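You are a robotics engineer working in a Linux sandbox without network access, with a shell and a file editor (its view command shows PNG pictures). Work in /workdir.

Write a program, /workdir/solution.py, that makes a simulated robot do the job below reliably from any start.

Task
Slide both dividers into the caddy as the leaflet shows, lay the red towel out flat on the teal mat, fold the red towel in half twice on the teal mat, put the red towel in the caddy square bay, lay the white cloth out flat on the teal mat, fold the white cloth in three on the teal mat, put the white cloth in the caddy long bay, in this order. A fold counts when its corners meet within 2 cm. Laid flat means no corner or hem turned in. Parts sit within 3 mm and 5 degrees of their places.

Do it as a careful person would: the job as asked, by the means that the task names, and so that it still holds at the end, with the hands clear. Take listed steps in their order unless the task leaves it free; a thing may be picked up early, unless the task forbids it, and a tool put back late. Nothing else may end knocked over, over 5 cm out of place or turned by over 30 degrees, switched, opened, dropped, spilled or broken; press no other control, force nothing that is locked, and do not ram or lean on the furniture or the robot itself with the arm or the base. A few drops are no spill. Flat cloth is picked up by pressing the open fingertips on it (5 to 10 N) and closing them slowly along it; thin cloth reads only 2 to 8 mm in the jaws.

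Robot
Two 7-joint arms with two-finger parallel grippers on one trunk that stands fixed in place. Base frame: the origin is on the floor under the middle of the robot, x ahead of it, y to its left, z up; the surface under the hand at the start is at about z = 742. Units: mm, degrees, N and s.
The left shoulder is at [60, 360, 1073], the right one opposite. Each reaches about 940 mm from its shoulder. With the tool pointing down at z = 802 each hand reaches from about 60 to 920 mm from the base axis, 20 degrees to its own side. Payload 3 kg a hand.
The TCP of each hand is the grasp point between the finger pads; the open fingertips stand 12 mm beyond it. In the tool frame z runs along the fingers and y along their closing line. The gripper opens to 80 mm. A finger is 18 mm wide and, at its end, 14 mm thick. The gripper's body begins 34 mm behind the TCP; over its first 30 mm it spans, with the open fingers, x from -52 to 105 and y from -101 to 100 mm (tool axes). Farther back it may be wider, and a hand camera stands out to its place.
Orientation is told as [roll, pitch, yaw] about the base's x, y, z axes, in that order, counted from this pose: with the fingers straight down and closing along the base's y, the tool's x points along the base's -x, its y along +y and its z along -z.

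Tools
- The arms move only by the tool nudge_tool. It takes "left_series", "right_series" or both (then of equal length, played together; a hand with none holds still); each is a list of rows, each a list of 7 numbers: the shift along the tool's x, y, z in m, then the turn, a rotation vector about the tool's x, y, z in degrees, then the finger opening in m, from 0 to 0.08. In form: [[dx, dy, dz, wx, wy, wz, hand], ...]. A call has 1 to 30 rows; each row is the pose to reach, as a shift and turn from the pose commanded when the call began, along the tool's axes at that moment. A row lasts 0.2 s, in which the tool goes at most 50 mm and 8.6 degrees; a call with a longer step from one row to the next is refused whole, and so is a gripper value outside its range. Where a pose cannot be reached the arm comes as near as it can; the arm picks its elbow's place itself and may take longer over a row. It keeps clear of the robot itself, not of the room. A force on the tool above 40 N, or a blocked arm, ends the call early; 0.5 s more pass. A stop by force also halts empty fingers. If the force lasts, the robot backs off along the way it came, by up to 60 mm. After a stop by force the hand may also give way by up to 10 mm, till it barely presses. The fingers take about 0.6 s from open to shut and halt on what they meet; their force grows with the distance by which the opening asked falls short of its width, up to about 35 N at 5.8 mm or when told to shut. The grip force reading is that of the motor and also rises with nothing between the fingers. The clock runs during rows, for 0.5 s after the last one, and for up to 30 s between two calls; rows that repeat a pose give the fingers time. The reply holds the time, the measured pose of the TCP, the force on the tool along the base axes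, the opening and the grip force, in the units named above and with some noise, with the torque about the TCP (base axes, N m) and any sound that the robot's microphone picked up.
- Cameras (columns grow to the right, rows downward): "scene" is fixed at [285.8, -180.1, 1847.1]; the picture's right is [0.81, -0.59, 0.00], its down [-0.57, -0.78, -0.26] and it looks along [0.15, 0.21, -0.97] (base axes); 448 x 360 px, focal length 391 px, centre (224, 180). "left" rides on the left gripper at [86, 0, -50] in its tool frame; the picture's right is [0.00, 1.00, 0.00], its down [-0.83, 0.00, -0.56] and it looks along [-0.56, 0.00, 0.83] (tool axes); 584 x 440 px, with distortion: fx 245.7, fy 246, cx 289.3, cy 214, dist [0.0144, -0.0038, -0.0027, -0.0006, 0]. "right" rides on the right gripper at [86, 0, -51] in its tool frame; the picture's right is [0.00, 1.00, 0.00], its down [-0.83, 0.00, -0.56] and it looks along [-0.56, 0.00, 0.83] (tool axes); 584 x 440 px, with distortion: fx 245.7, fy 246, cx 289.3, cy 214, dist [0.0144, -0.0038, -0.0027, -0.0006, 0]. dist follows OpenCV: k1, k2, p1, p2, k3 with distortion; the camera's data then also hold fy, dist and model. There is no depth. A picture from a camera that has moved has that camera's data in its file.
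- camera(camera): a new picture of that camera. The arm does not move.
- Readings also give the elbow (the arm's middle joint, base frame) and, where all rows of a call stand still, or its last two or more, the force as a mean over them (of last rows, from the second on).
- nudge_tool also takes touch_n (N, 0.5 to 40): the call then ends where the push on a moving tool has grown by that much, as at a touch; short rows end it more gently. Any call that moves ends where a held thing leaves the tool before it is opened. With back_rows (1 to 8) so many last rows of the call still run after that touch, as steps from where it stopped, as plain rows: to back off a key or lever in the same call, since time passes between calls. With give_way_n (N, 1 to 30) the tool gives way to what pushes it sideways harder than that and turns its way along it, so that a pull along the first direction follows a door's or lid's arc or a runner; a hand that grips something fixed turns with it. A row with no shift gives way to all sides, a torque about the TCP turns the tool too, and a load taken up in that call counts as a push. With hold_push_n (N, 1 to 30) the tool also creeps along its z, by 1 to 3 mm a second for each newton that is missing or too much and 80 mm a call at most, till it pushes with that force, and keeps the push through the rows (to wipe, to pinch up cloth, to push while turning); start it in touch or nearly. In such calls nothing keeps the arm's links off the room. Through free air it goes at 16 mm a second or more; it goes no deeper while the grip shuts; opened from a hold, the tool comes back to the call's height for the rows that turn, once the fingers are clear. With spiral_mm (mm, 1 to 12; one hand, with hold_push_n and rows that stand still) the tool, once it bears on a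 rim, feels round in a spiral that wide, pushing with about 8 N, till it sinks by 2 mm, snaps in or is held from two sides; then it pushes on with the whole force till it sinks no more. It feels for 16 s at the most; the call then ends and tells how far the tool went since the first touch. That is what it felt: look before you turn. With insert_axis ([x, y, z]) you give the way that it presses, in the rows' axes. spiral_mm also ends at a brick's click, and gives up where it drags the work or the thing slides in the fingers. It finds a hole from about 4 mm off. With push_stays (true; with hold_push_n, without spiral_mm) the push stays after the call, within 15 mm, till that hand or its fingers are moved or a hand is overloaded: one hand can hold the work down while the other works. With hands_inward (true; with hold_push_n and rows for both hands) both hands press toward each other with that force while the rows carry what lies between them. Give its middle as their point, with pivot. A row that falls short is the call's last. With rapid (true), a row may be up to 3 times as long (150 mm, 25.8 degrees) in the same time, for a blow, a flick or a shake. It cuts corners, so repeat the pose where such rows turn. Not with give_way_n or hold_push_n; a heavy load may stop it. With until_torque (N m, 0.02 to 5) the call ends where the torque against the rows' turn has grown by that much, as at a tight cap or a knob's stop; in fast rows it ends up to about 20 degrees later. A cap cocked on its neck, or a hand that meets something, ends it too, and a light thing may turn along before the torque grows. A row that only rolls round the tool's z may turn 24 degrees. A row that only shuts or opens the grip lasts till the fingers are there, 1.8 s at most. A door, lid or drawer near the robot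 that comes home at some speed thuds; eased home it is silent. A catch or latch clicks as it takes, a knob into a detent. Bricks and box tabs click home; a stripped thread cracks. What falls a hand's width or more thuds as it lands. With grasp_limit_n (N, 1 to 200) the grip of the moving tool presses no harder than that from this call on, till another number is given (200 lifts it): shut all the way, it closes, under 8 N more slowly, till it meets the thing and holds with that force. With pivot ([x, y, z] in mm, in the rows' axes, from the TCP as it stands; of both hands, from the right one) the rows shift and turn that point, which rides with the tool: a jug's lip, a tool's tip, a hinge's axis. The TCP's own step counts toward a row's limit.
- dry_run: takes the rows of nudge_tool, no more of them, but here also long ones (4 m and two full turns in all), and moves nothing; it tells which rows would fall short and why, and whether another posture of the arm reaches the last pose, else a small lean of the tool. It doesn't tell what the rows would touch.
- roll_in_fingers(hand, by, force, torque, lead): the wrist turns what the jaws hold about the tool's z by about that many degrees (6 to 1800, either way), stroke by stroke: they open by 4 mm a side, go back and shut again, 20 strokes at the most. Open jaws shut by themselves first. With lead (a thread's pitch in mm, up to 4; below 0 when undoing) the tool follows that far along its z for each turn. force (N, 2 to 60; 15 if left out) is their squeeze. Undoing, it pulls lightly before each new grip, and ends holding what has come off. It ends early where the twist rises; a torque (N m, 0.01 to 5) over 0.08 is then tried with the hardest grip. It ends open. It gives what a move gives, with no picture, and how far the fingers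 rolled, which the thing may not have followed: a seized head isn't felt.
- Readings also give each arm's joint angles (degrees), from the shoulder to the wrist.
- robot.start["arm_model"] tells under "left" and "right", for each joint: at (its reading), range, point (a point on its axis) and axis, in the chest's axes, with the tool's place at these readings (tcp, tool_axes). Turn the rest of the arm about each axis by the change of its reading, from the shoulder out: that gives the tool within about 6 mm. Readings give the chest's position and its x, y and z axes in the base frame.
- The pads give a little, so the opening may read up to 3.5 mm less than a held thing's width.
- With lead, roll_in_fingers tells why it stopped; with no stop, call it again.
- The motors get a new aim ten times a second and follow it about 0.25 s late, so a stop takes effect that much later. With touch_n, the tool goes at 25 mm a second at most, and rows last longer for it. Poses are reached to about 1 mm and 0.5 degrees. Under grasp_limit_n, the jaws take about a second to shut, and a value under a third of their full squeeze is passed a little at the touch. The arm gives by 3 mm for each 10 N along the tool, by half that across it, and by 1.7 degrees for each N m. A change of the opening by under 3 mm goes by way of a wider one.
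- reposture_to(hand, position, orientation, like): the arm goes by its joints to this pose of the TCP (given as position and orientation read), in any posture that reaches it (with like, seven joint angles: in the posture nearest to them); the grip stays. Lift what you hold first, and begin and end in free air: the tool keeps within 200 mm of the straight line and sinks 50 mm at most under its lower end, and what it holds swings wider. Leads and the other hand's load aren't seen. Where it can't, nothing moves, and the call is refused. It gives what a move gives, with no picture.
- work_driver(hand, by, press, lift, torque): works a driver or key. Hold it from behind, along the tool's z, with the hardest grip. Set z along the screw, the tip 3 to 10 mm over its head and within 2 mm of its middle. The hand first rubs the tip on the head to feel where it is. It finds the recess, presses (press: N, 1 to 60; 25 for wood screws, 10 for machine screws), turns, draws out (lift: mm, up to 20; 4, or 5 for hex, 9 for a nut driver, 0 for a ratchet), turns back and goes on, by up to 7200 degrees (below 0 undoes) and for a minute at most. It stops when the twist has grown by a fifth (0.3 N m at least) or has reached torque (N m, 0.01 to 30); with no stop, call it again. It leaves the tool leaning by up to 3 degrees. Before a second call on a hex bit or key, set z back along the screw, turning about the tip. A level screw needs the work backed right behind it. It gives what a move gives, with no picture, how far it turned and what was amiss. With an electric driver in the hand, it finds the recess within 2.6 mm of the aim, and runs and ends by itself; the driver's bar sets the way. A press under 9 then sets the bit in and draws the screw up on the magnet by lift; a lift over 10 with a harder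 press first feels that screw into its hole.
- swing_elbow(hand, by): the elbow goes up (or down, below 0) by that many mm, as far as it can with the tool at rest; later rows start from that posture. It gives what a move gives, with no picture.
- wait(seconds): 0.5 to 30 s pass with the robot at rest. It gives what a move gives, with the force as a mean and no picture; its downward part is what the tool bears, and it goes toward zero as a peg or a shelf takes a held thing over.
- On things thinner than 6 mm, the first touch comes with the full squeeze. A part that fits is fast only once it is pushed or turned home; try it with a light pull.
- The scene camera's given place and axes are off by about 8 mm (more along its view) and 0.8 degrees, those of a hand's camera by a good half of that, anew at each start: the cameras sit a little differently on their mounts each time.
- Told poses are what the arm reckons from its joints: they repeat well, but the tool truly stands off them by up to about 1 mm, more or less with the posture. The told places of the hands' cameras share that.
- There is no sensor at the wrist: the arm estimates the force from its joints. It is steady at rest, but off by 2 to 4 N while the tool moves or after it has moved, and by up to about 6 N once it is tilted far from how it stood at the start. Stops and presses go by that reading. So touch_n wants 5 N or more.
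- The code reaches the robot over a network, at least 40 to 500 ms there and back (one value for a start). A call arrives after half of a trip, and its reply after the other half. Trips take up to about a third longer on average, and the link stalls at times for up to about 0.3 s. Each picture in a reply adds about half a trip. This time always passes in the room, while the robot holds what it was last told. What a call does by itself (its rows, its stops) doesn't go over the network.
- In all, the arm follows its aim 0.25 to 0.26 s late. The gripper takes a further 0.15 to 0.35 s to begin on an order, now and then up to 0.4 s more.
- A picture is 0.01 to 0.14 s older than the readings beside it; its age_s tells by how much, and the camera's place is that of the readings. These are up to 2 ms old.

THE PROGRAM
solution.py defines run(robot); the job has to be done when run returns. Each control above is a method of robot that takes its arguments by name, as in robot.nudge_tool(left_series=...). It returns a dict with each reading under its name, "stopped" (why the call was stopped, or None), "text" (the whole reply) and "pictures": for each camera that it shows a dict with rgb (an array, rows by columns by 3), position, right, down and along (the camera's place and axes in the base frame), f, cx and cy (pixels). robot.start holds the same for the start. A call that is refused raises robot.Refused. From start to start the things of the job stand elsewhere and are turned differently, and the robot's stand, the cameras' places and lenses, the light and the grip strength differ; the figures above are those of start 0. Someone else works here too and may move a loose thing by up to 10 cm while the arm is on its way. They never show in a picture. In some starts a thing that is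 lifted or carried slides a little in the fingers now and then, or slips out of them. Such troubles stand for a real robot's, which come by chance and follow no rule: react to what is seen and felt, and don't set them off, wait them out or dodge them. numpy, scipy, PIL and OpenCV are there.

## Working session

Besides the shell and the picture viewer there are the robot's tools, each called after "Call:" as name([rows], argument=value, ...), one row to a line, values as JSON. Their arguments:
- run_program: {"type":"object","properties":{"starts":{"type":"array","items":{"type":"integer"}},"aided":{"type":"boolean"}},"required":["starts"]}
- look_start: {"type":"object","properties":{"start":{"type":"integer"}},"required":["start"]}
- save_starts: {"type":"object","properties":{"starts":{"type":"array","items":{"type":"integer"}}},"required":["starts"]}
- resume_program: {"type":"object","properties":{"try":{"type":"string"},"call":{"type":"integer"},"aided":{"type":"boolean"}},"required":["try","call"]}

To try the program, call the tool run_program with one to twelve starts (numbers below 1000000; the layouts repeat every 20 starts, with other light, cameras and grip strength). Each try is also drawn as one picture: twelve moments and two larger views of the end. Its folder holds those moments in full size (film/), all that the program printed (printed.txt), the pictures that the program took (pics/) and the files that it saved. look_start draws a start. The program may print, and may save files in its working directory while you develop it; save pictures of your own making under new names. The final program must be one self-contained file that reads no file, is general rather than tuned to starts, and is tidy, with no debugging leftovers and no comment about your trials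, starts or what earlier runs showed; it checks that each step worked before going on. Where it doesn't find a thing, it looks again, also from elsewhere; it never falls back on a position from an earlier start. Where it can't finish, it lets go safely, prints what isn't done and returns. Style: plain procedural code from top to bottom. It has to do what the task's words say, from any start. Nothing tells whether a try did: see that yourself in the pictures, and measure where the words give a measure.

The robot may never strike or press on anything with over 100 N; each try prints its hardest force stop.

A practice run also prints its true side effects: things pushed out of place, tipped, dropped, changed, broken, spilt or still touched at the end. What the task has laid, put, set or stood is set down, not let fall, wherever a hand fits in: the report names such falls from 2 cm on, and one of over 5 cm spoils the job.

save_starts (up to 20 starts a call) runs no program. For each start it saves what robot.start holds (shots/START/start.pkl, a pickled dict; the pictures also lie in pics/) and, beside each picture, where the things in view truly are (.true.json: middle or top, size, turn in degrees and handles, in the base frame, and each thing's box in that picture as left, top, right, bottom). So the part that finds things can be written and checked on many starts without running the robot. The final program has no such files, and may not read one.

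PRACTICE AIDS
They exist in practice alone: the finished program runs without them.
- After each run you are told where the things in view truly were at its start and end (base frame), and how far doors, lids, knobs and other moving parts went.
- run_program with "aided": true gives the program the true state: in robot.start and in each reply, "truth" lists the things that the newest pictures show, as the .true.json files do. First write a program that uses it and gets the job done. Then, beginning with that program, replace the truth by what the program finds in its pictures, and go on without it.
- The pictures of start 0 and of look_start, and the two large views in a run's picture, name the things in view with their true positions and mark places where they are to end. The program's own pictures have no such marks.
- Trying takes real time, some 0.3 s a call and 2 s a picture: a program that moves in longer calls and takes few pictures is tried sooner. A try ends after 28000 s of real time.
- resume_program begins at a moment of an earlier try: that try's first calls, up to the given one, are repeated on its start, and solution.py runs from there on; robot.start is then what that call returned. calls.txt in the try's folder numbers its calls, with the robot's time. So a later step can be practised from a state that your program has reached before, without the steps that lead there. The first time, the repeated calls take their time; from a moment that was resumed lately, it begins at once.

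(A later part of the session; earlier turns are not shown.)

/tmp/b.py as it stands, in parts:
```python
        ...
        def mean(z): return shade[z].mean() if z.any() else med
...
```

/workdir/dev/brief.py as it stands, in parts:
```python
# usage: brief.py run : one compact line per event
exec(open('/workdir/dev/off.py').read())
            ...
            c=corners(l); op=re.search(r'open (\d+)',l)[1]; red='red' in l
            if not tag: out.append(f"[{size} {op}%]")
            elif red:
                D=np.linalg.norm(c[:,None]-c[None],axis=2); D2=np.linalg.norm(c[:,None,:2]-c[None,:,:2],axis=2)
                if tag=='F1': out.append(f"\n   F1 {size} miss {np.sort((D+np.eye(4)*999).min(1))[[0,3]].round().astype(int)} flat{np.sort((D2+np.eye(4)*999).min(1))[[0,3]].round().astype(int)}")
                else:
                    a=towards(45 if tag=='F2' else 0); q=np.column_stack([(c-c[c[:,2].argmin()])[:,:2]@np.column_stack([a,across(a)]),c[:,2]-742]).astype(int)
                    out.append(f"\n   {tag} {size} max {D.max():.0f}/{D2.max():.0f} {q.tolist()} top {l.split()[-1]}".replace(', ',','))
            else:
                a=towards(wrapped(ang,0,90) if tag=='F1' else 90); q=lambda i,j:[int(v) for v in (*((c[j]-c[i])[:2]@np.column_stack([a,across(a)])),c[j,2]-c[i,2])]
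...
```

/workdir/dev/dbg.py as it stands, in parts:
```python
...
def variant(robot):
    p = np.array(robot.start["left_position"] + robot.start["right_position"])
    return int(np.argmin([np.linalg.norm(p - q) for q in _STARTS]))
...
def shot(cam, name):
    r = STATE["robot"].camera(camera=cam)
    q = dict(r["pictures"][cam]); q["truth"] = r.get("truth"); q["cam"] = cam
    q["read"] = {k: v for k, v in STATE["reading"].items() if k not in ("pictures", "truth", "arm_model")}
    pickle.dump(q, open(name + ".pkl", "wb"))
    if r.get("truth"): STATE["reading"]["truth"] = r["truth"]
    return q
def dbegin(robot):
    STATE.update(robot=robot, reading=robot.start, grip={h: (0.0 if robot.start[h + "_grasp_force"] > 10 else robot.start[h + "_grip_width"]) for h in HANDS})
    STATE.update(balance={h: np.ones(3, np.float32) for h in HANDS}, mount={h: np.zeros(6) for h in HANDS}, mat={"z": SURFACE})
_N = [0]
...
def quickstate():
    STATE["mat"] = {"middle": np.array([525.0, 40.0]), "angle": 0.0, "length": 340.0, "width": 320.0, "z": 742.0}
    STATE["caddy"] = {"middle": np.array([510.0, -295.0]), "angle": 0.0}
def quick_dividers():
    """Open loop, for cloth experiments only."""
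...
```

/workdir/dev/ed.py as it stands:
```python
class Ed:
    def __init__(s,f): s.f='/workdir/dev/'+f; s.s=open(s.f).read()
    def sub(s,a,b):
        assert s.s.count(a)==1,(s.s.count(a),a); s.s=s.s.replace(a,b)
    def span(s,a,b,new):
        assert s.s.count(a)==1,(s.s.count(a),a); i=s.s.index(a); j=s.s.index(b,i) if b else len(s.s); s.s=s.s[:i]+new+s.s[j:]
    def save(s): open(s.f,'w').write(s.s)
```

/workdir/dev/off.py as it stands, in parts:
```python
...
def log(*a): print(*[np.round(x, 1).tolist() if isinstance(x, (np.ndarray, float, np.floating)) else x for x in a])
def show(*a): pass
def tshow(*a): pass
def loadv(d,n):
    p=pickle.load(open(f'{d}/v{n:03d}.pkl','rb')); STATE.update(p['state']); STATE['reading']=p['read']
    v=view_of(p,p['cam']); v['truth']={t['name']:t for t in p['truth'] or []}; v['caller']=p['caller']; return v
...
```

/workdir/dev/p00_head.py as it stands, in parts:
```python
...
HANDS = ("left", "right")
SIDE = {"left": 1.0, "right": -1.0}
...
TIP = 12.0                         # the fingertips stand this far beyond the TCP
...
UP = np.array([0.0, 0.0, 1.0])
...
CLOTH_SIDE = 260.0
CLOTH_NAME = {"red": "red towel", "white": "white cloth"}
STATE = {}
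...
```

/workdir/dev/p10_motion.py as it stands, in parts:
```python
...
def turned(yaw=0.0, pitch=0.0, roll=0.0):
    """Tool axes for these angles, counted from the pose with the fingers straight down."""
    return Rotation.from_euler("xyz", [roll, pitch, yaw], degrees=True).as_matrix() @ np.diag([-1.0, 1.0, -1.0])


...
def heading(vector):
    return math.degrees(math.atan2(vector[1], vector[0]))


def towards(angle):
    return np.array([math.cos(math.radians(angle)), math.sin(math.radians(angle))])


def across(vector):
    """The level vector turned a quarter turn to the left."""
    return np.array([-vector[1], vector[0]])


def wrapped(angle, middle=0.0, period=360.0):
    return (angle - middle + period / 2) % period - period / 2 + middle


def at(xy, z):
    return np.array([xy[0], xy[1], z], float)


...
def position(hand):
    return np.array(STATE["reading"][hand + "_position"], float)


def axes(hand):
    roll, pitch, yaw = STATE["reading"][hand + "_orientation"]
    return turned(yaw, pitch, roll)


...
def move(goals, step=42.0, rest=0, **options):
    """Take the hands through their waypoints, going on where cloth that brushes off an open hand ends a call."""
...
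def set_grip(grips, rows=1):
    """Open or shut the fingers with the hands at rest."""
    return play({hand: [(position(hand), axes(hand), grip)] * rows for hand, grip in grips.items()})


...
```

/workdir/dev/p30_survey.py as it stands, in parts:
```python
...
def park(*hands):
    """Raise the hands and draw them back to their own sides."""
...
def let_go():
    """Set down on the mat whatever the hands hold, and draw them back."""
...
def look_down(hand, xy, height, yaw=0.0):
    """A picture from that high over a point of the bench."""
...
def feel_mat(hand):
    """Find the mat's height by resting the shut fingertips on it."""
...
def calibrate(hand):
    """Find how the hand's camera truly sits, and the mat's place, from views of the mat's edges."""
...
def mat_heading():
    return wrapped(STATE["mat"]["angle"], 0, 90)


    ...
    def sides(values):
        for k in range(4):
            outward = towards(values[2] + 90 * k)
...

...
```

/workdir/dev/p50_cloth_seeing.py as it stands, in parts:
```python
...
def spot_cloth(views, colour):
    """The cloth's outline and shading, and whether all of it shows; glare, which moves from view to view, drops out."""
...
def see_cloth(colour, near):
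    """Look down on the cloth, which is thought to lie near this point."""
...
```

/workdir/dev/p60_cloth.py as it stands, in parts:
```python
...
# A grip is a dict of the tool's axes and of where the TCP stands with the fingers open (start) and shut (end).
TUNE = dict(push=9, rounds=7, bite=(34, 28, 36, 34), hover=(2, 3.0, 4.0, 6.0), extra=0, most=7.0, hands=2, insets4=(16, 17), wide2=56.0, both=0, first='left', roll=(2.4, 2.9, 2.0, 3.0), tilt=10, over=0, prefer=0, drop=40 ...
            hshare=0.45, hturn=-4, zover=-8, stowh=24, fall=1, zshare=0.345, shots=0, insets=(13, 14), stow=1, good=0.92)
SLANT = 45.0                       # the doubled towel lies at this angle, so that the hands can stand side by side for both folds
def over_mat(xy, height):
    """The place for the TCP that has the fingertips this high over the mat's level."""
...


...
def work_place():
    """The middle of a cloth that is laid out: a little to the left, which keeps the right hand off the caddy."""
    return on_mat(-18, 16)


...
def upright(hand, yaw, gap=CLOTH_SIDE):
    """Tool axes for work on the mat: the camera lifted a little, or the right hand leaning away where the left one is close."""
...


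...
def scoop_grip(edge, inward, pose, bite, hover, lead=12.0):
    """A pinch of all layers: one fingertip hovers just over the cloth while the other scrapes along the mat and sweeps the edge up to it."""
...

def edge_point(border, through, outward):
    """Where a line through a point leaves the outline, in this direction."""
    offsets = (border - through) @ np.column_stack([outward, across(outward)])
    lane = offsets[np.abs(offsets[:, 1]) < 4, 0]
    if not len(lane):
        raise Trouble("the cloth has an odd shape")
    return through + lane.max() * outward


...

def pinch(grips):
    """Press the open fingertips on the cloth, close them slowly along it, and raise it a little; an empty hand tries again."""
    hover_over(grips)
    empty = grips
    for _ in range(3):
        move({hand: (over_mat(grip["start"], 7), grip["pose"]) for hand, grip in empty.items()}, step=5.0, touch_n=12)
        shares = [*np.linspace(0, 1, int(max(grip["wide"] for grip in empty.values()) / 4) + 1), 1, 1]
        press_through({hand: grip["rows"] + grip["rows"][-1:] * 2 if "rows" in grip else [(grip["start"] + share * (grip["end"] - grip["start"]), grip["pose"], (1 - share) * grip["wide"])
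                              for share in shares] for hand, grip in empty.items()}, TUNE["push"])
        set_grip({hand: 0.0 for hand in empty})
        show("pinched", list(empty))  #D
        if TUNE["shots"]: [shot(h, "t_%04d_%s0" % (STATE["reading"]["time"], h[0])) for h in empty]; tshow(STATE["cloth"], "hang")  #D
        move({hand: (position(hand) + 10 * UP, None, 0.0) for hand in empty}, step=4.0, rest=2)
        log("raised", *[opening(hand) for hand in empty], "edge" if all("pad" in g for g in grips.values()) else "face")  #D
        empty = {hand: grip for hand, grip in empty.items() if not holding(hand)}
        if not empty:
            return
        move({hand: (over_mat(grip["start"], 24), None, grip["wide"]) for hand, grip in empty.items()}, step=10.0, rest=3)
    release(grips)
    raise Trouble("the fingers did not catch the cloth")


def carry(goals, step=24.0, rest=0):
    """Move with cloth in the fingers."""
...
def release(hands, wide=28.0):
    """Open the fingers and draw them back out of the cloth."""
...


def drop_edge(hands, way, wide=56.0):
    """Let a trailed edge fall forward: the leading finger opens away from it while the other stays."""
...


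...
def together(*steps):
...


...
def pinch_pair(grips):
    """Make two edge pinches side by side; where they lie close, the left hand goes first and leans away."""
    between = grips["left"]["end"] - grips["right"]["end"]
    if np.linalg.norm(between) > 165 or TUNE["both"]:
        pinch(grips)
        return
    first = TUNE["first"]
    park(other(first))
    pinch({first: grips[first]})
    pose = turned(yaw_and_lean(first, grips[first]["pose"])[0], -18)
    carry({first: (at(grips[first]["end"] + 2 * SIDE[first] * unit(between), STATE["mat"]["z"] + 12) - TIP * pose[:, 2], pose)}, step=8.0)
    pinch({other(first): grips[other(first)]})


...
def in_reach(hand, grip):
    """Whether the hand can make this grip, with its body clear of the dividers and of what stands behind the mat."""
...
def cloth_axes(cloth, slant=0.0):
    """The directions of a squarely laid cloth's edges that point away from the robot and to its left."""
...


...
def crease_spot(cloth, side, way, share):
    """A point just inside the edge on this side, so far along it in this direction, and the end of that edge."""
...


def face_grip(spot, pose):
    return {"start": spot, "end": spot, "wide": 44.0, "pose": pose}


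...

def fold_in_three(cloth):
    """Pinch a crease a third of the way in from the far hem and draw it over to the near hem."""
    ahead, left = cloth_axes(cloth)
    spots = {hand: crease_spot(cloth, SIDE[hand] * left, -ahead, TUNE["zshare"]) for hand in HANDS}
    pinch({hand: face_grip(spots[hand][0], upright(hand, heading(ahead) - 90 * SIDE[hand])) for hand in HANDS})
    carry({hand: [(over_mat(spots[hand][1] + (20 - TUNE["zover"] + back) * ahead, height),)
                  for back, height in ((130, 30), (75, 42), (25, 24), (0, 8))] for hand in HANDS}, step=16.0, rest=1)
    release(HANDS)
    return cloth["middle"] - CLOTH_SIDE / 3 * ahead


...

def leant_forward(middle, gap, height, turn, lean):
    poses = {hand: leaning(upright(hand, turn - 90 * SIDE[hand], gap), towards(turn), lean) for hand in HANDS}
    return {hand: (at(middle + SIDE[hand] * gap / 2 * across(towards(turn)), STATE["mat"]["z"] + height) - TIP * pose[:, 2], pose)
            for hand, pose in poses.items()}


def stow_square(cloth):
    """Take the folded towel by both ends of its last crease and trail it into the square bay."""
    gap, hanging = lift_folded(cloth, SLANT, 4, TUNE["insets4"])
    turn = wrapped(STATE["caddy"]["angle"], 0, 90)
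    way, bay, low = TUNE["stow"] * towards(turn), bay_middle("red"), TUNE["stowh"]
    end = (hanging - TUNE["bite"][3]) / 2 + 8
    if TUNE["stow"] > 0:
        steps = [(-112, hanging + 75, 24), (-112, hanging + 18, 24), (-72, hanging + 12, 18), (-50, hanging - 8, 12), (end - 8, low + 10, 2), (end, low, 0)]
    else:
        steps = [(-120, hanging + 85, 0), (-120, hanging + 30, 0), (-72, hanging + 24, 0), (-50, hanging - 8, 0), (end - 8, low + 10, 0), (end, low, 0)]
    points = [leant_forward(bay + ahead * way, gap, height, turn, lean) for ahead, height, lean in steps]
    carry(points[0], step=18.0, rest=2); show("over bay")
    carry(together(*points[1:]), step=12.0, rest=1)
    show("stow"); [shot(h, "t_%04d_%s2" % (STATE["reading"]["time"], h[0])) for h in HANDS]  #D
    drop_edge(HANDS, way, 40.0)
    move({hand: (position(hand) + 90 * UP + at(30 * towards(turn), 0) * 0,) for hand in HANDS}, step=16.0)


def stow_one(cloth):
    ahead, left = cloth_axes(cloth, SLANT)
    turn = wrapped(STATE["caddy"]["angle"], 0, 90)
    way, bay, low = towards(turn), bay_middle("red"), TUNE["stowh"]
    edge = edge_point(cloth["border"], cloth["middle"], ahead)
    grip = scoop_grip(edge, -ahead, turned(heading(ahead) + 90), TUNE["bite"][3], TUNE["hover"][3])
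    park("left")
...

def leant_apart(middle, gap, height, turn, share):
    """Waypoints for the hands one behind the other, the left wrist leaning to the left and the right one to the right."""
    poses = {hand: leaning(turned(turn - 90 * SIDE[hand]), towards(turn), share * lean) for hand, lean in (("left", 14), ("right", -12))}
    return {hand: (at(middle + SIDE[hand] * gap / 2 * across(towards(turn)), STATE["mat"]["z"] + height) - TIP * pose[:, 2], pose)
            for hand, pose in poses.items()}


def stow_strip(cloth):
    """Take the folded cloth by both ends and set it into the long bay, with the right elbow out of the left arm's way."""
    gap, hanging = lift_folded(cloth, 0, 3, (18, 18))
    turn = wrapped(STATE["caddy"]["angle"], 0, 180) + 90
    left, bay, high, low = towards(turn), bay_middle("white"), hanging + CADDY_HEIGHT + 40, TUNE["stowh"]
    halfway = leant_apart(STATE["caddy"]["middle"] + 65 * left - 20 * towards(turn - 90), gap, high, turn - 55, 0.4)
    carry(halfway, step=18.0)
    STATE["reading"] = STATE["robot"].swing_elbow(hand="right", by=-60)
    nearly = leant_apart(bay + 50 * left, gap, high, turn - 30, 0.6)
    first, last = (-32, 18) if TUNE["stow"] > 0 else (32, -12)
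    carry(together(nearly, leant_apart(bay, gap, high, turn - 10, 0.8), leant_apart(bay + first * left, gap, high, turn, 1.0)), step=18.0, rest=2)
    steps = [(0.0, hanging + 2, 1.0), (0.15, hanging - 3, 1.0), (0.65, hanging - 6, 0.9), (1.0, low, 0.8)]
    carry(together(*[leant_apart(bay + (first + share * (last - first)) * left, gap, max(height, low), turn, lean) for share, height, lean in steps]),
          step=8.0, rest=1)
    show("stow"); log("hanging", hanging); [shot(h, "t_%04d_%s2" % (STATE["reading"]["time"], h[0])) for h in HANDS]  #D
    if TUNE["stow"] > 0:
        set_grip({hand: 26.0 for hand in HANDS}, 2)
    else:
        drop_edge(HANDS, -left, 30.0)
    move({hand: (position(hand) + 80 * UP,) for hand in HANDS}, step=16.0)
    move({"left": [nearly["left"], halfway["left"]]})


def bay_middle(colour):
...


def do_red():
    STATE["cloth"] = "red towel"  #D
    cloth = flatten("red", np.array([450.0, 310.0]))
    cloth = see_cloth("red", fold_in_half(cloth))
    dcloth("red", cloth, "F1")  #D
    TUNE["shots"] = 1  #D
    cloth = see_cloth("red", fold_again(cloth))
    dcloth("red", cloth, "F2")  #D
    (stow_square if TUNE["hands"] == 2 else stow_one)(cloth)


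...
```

```bash
cd /workdir/dev; cp p60_cloth.py old_p60_i.txt
python3 - <<'P'
exec(open('ed.py').read())
e=Ed('p60_cloth.py')
e.span('TUNE = dict(','SLANT =','''TUNE = dict(push=9, rounds=7, bite=(34, 28, 36, 30), hover=(2, 3.0, 4.0, 6.0), extra=0, most=7.0, roll=(2.4, 2.9, 2.0, 3.0), prefer=0, drop=40,
            hshare=0.45, hturn=-4, zover=-8, stowh=24, zshare=0.345, shots=0, good=0.92, wide=60.0, wide2=60.0, margin=10, leans=(-18, -6), rims=(1.0, 3.0), fall=1)
''')
e.sub('''def pinch(grips):
    """Press the open fingertips on the cloth, close them slowly along it, and raise it a little; an empty hand tries again."""''','''def pinch(grips, tries=3):
    """Press the open fingertips on the cloth, close them slowly along it, and raise it a little; an empty hand tries again."""''')
e.sub('''    empty = grips
    for _ in range(3):''','''    empty = grips
    for _ in range(tries):''')
e.sub('''    if np.linalg.norm(between) > 165 or TUNE["both"]:
        pinch(grips)
        return
    first = TUNE["first"]
''','''    if np.linalg.norm(between) > 165:
        pinch(grips)
        return
    first = "left"
''')
e.span('def face_grip(','def fold_in_three','''def face_grip(spot, pose, wide=44.0):
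    return {"start": spot, "end": spot, "wide": wide, "pose": pose}


def as_held(middle, height, turn, stance):
    """Waypoints that keep the hands as they stood to each other, about a new middle and turned to a new heading."""
    spin = Rotation.from_euler("z", turn, degrees=True).as_matrix()
    return {hand: (over_mat(middle, height) + spin @ offset, spin @ pose) for hand, (offset, pose) in stance.items()}


def hang_and_trail(grips, turn, new_turn, length):
    """Pinch a crease at both ends, lift it until the halves hang from it, and trail them onto the mat."""
    pinch(grips, 1)
    middle, spin = (position("left") + position("right")) / 2, Rotation.from_euler("z", -turn, degrees=True).as_matrix()
    stance = {hand: (spin @ at(position(hand) - middle, 0) + [0, SIDE[hand], 0], spin @ axes(hand)) for hand in HANDS}
    way, middle = towards(new_turn), middle[:2]
    end = work_place() + (length / 2 - 6) * way
    carry(together(as_held(middle, 80, turn, stance), as_held(middle - 30 * towards(turn), 140, turn, stance),
                   as_held(end - 150 * way, 140, new_turn, stance)), step=18.0, rest=1)
    if TUNE["shots"]: [shot(h, "t_%04d_%s2" % (STATE["reading"]["time"], h[0])) for h in HANDS]; tshow(STATE["cloth"], "hang")  #D
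    carry(together(*[as_held(end - back * way, height, new_turn, stance) for back, height in ((145, 130), (20, 16), (0, 7))]), step=18.0, rest=1)
    release(HANDS)
    return work_place()


def fold_in_half(cloth):
    """Double the cloth so that a narrow margin of the lower half still shows, and lay it slantwise."""
    ahead, left = cloth_axes(cloth)
    share = 0.5 - TUNE["margin"] / 2 / CLOTH_SIDE
    grips = {hand: face_grip(crease_spot(cloth, SIDE[hand] * left, ahead, share)[0], upright(hand, heading(ahead) - 90 * SIDE[hand]), TUNE["wide"])
             for hand in HANDS}
    return hang_and_trail(grips, heading(ahead), mat_heading() + SLANT - 90, CLOTH_SIDE / 2)


def fold_again(cloth):
    """Double the cloth again; the left fingertips lean so that they bear only on the lower layer's margin."""
    ahead, left = cloth_axes(cloth, SLANT)
    grips, wide = {}, TUNE["wide2"]
    for hand, lean, rim in zip(HANDS, TUNE["leans"], TUNE["rims"]):
        side = SIDE[hand] * left
        ends = [edge_point(cloth["border"], cloth["middle"] + (cloth["width"] / 2 - 30) * side, way) for way in (-ahead, ahead)]
        feet = [edge_point(cloth["border"], np.mean(ends, axis=0) + (wide / 2 + 5) * way, side, 2.0) for way in (-ahead, ahead)]
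        pose = turned(heading(feet[1] - feet[0]) - 90 * SIDE[hand], lean)
        bearing = TIP * pose[:, 2] + 9 * pose[:, 0] - 3.5 * pose[:, 2] * [-1, -1, 0]
        grips[hand] = face_grip(np.mean(feet, axis=0) - rim * side - bearing[:2], pose, wide)
    log("GRIPS", grips["left"]["end"], grips["right"]["end"], np.linalg.norm(grips["left"]["end"] - grips["right"]["end"]))  #D
    return hang_and_trail(grips, heading(ahead), mat_heading(), CLOTH_SIDE / 2)


def end_spot(cloth, way, side, inset):
    """The point of the edge at this end of a folded cloth that lies so far in from this side."""
    row = edge_point(cloth["border"], cloth["middle"], way) - 22 * way
    return edge_point(cloth["border"], edge_point(cloth["border"], row, side) - inset * side, way)


def far_edge_grips(cloth, slant, layers, insets):
    """Scoops for both far corners of a folded cloth, so far in from its left and right sides."""
    ahead, left = cloth_axes(cloth, slant)
    spots = {hand: end_spot(cloth, ahead, SIDE[hand] * left, inset) for hand, inset in zip(HANDS, insets)}
    return {hand: scoop_grip(spots[hand], -ahead, turned(heading(ahead) - 90 * SIDE[hand]),
                             TUNE["bite"][layers - 1], TUNE["hover"][layers - 1]) for hand in HANDS}


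''')
e.sub('- 3.5 * pose[:, 2] * [-1, -1, 0]','+ 3.5 * pose[:, 2]')
e.sub('''def edge_point(border, through, outward):''','''def edge_point(border, through, outward, breadth=4.0):''')
e.sub('lane = offsets[np.abs(offsets[:, 1]) < 4, 0]','lane = offsets[np.abs(offsets[:, 1]) < breadth, 0]')
e.sub('''face_grip(spots[hand][0], upright(hand, heading(ahead) - 90 * SIDE[hand])) for hand in HANDS})''','''face_grip(spots[hand][0], upright(hand, heading(ahead) - 90 * SIDE[hand]), TUNE["wide"]) for hand in HANDS}, 1)''')
e.sub('(20 - TUNE["zover"] + back)','(TUNE["wide"] / 2 - 2 - TUNE["zover"] + back)')
e.span('def leant_forward(','def leant_apart(','''def stow_square(cloth):
    """Take the folded towel by the middle of its last crease and trail it over the rim into the square bay."""
    ahead, _ = cloth_axes(cloth)
    turn = wrapped(STATE["caddy"]["angle"], 0, 90)
    way, bay, low = towards(turn), bay_middle("red"), TUNE["stowh"]
    grip = scoop_grip(edge_point(cloth["border"], cloth["middle"], ahead), -ahead, turned(heading(ahead) - 90), TUNE["bite"][3], TUNE["hover"][3])
    park("right")
    pinch({"left": grip})
    hanging = np.linalg.norm(edge_point(cloth["border"], grip["end"], -ahead) - grip["end"])
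    end = (hanging - grip["bite"]) / 2 - 2
    carry({"left": [(over_mat(grip["end"] - 0.25 * hanging * ahead, 0.6 * hanging), turned(heading(ahead) - 90)),
                    (over_mat(grip["end"] - 0.6 * hanging * ahead, hanging + 75),),
                    (over_mat(bay - 112 * way, hanging + 75), turned(turn - 90))]}, step=16.0, rest=2)
    shot("left", "t_%04d_l1" % STATE["reading"]["time"]); tshow("red towel", "hang")  #D
    steps = [(-112, hanging + 30), (-72, hanging + 14), (-50, hanging - 8), (end - 8, low + 10), (end, low)]
    carry({"left": [(over_mat(bay + along * way, height),) for along, height in steps]}, step=12.0, rest=1)
    if TUNE["fall"]:
        drop_edge(["left"], way, 36.0)
    else:
        set_grip({"left": 30.0}, 2)
    move({"left": (position("left") + 90 * UP,)}, step=16.0)


''')
e.sub('''    first, last = (-32, 18) if TUNE["stow"] > 0 else (32, -12)
''','''    first, last = -32, 18
''')
e.sub('''    if TUNE["stow"] > 0:
        set_grip({hand: 26.0 for hand in HANDS}, 2)
    else:
        drop_edge(HANDS, -left, 30.0)
''','''    set_grip({hand: 26.0 for hand in HANDS}, 2)
''')
e.sub('(stow_square if TUNE["hands"] == 2 else stow_one)(cloth)','stow_square(cloth)')
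e.save()
s=open('brief.py').read().replace("a=towards(45 if tag=='F2' else 0)","a=towards(0)")
s=s.replace('''if tag=='F1': out.append(f"\\n   F1 {size} miss''','''if tag=='F1':
                    a=towards(wrapped(ang,45,180)); F=np.column_stack([a,across(a)]); o=np.argsort(c[:,:2]@a); pr=[sorted(o[k:k+2],key=lambda i:prev[i,0]) for k in (2,0)]
                    out.append("\\n   far-near "+str([((c[f]-c[n])[:2]@F).astype(int).tolist() for n,f in pr]).replace(' ',''))
                if tag=='F1': out.append(f"F1 {size} miss''').replace('''if not tag: out.append(f"[{size} {op}%]")''','''if not tag: out.append(f"[{size} {op}%]"); prev=c''')
open('brief.py','w').write(s)
P
cat > e28.py <<'P'
def run(robot):
    dbegin(robot); v=variant(robot)
    k=[0,2,3,4,5,6,9,10,11,12,14,16].index(v)
    red=dict(prefer=1.0,rounds=5,good=0.925,push=9,margin=[8,13][k%2],leans=[(-18,-6),(-18,-6),(-14,0)][k%3],rims=[(1.0,3.0),(3.0,8.0)][(k//2)%2],wide2=[60.0,46.0][k//6],
        bite=(34,28,36,[28,36][(k//3)%2]),fall=k%2,stowh=[24,16][(k//4)%2])
    white=dict(prefer=0.0,rounds=4,stowh=24,shots=0,zover=[-8,-3][k%2],wide=[60.0,52.0][k//6],bite=(34,28,[30,38][(k//2)%2],30),hover=(2,3,[3.6,4.6,4.0][k%3],6))
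    quickstate()
    try: quick_dividers()
    except Trouble as t: log('DIV',t); set_grip({'left':40.0})
    feel_mat('left'); calibrate('left')
    for col,var in (('red',red),('white',white)):
        TUNE.update(var); log('VAR',col,{a:b for a,b in var.items() if a not in('prefer','rounds','good','shots','push')})
        try:
            (do_red if col=='red' else do_white)()
            park('left'); look_down('right',bay_middle(col),300); log('CLOTH',_N[0],'END',bay_middle(col)); tshow(CLOTH_NAME[col])
        except Trouble as t:
            print('FAILED',t); log('FAILED',t); show()
            if col=='red':
                try:
                    let_go(); c=see_cloth('red',work_place())
                    if c['middle'][1]>-140:
                        pinch({'left':dict(face_grip(c['middle'],turned(-45)),wide=70.0)})
                        move({"left": [(at(c['middle'],1000.0),), (np.array([450.0, -225.0, 1000.0]), turned(-45)), (np.array([450.0, -225.0, 830.0]),)]})
                        set_grip({"left": 60.0}); move({"left": (np.array([450.0, -225.0, 980.0]),)})
                except Trouble as t: log('FAILED',t); return
P
./mk.sh e28.py; python3 undefined.py; cat tp.py; cat > /tmp/chk.py <<'P'
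exec(open('/workdir/dev/off.py').read())
d='runs/030_start6'
L=[l.split() for l in open(d+'/log.txt')]
n=[int(l[2]) for l in L if l[1:2]==['CLOTH'] and l[3]=='F1'][0]
v=loadv(d,n); c=spot_cloth([v],'red')
def hang_and_trail(g,*a):
    for h,x in g.items():
        tipedge=x['start']+(TIP*x['pose'][:,2]+9*x['pose'][:,0])[:2]
        print(h,x['start'],tipedge,cv2.pointPolygonTest(c['border'].astype(np.float32),tuple(tipedge),True),x['pose'][:,0],x['pose'][:,2],in_reach(h,x))
fold_again(c)
P
python3 /tmp/chk.py; python3 brief.py 30 0 6
```

```text
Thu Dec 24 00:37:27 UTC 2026
TUNE missing set() unused set()
# tile t_*.pkl of a run dir (crop round fingers) + last look
exec(open('/workdir/dev/off.py').read())
d=runs(int(sys.argv[1]))[0]; ims=[]
for f in sorted(glob.glob(d+'/t_*.pkl'),key=os.path.getmtime if 0 else str):
    p=pickle.load(open(f,'rb')); im=np.array(p['rgb'])[60:380,130:450].copy() if p['cam']!='scene' else np.array(p['rgb'])[20:340,60:380].copy()
    im=np.clip(im*1.3,0,255).astype(np.uint8); cv2.putText(im,f.split('t_')[-1][:-4],(3,14),0,0.55,(255,255,0),1); ims.append(im)
for f in sorted(glob.glob(d+'/v*.pkl')):
    p=pickle.load(open(f,'rb')); ims.append(np.array(p['rgb'])[0:320,130:450].copy())
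tile(ims,int(os.environ.get('C',4)),'v/a.png',float(os.environ.get('S',0.9)))
GRIPS [477.7, 92.6] [554.8, 9.8] 113.1
left [477.73  92.58] [474.37  96.08] 2.5936133247305855 [-0.66  0.69 -0.31] [ 0.21 -0.22 -0.95] True
right [554.84   9.77] [559.94   4.01] 1.9183334300563528 [ 0.66 -0.74 -0.1 ] [-0.07  0.08 -0.99] True
0 
  red{bite:(34,28,36,30),hover:(2,3.0,4,6.0),extra:0,most:7,tilt:10,foldh:16,fall:1,wide2:50.0,hands:2} [156x153g23a28 31%] LAY (2.8 4.8) [262x185g42a59 63%] LAY (2.4 2.4) [264x245g9a90 97%] SMOOTH [267x262g12a96 100%] (2.4 2.4) 
   far-near [[-4,0],[2,1]] F1 269x131g11a48 miss [ 9 12] flat[3 5] G98.1 (2.2) (1.8) 
   F2 152x133g18a26 max 170/170 [[-12,-12,16],[-4,1,11],[0,0,1],[152,31,23]] top 776.0 G98.8 (4.0) (3.2) STOP: short of its path (row 1 steps farther than a row can; nothing  FAILED a hand fell short of its path (row 1 steps farther than a row can; nothin
6 
  red{bite:(34,34,36,30),hover:(2,3.0,4,6.0),extra:0,most:7,tilt:0,foldh:10,fall:1,wide2:56.0,hands:1} [158x154g24a28 31%] LAY (3.0 3.0) [264x186g28a61 65%] LAY (2.4 2.7) [264x253g11a91 96%] SMOOTH [270x262g14a96 100%] (2.4 2.4) 
   far-near [[-9,-3],[-4,-2]] F1 270x134g13a49 miss [ 6 12] flat[ 5 10] G97.4 (3.0) (3.0) 
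   F2 136x130g12a24 max 23/23 [[-6,9,13],[0,0,1],[0,-6,1],[11,-6,12]] top 773.0 (3.6) 
   END  max 36/35 [[-4,-5,17],[-5,-5,5],[0,0,3],[13,-33,11]] top 776.0
```

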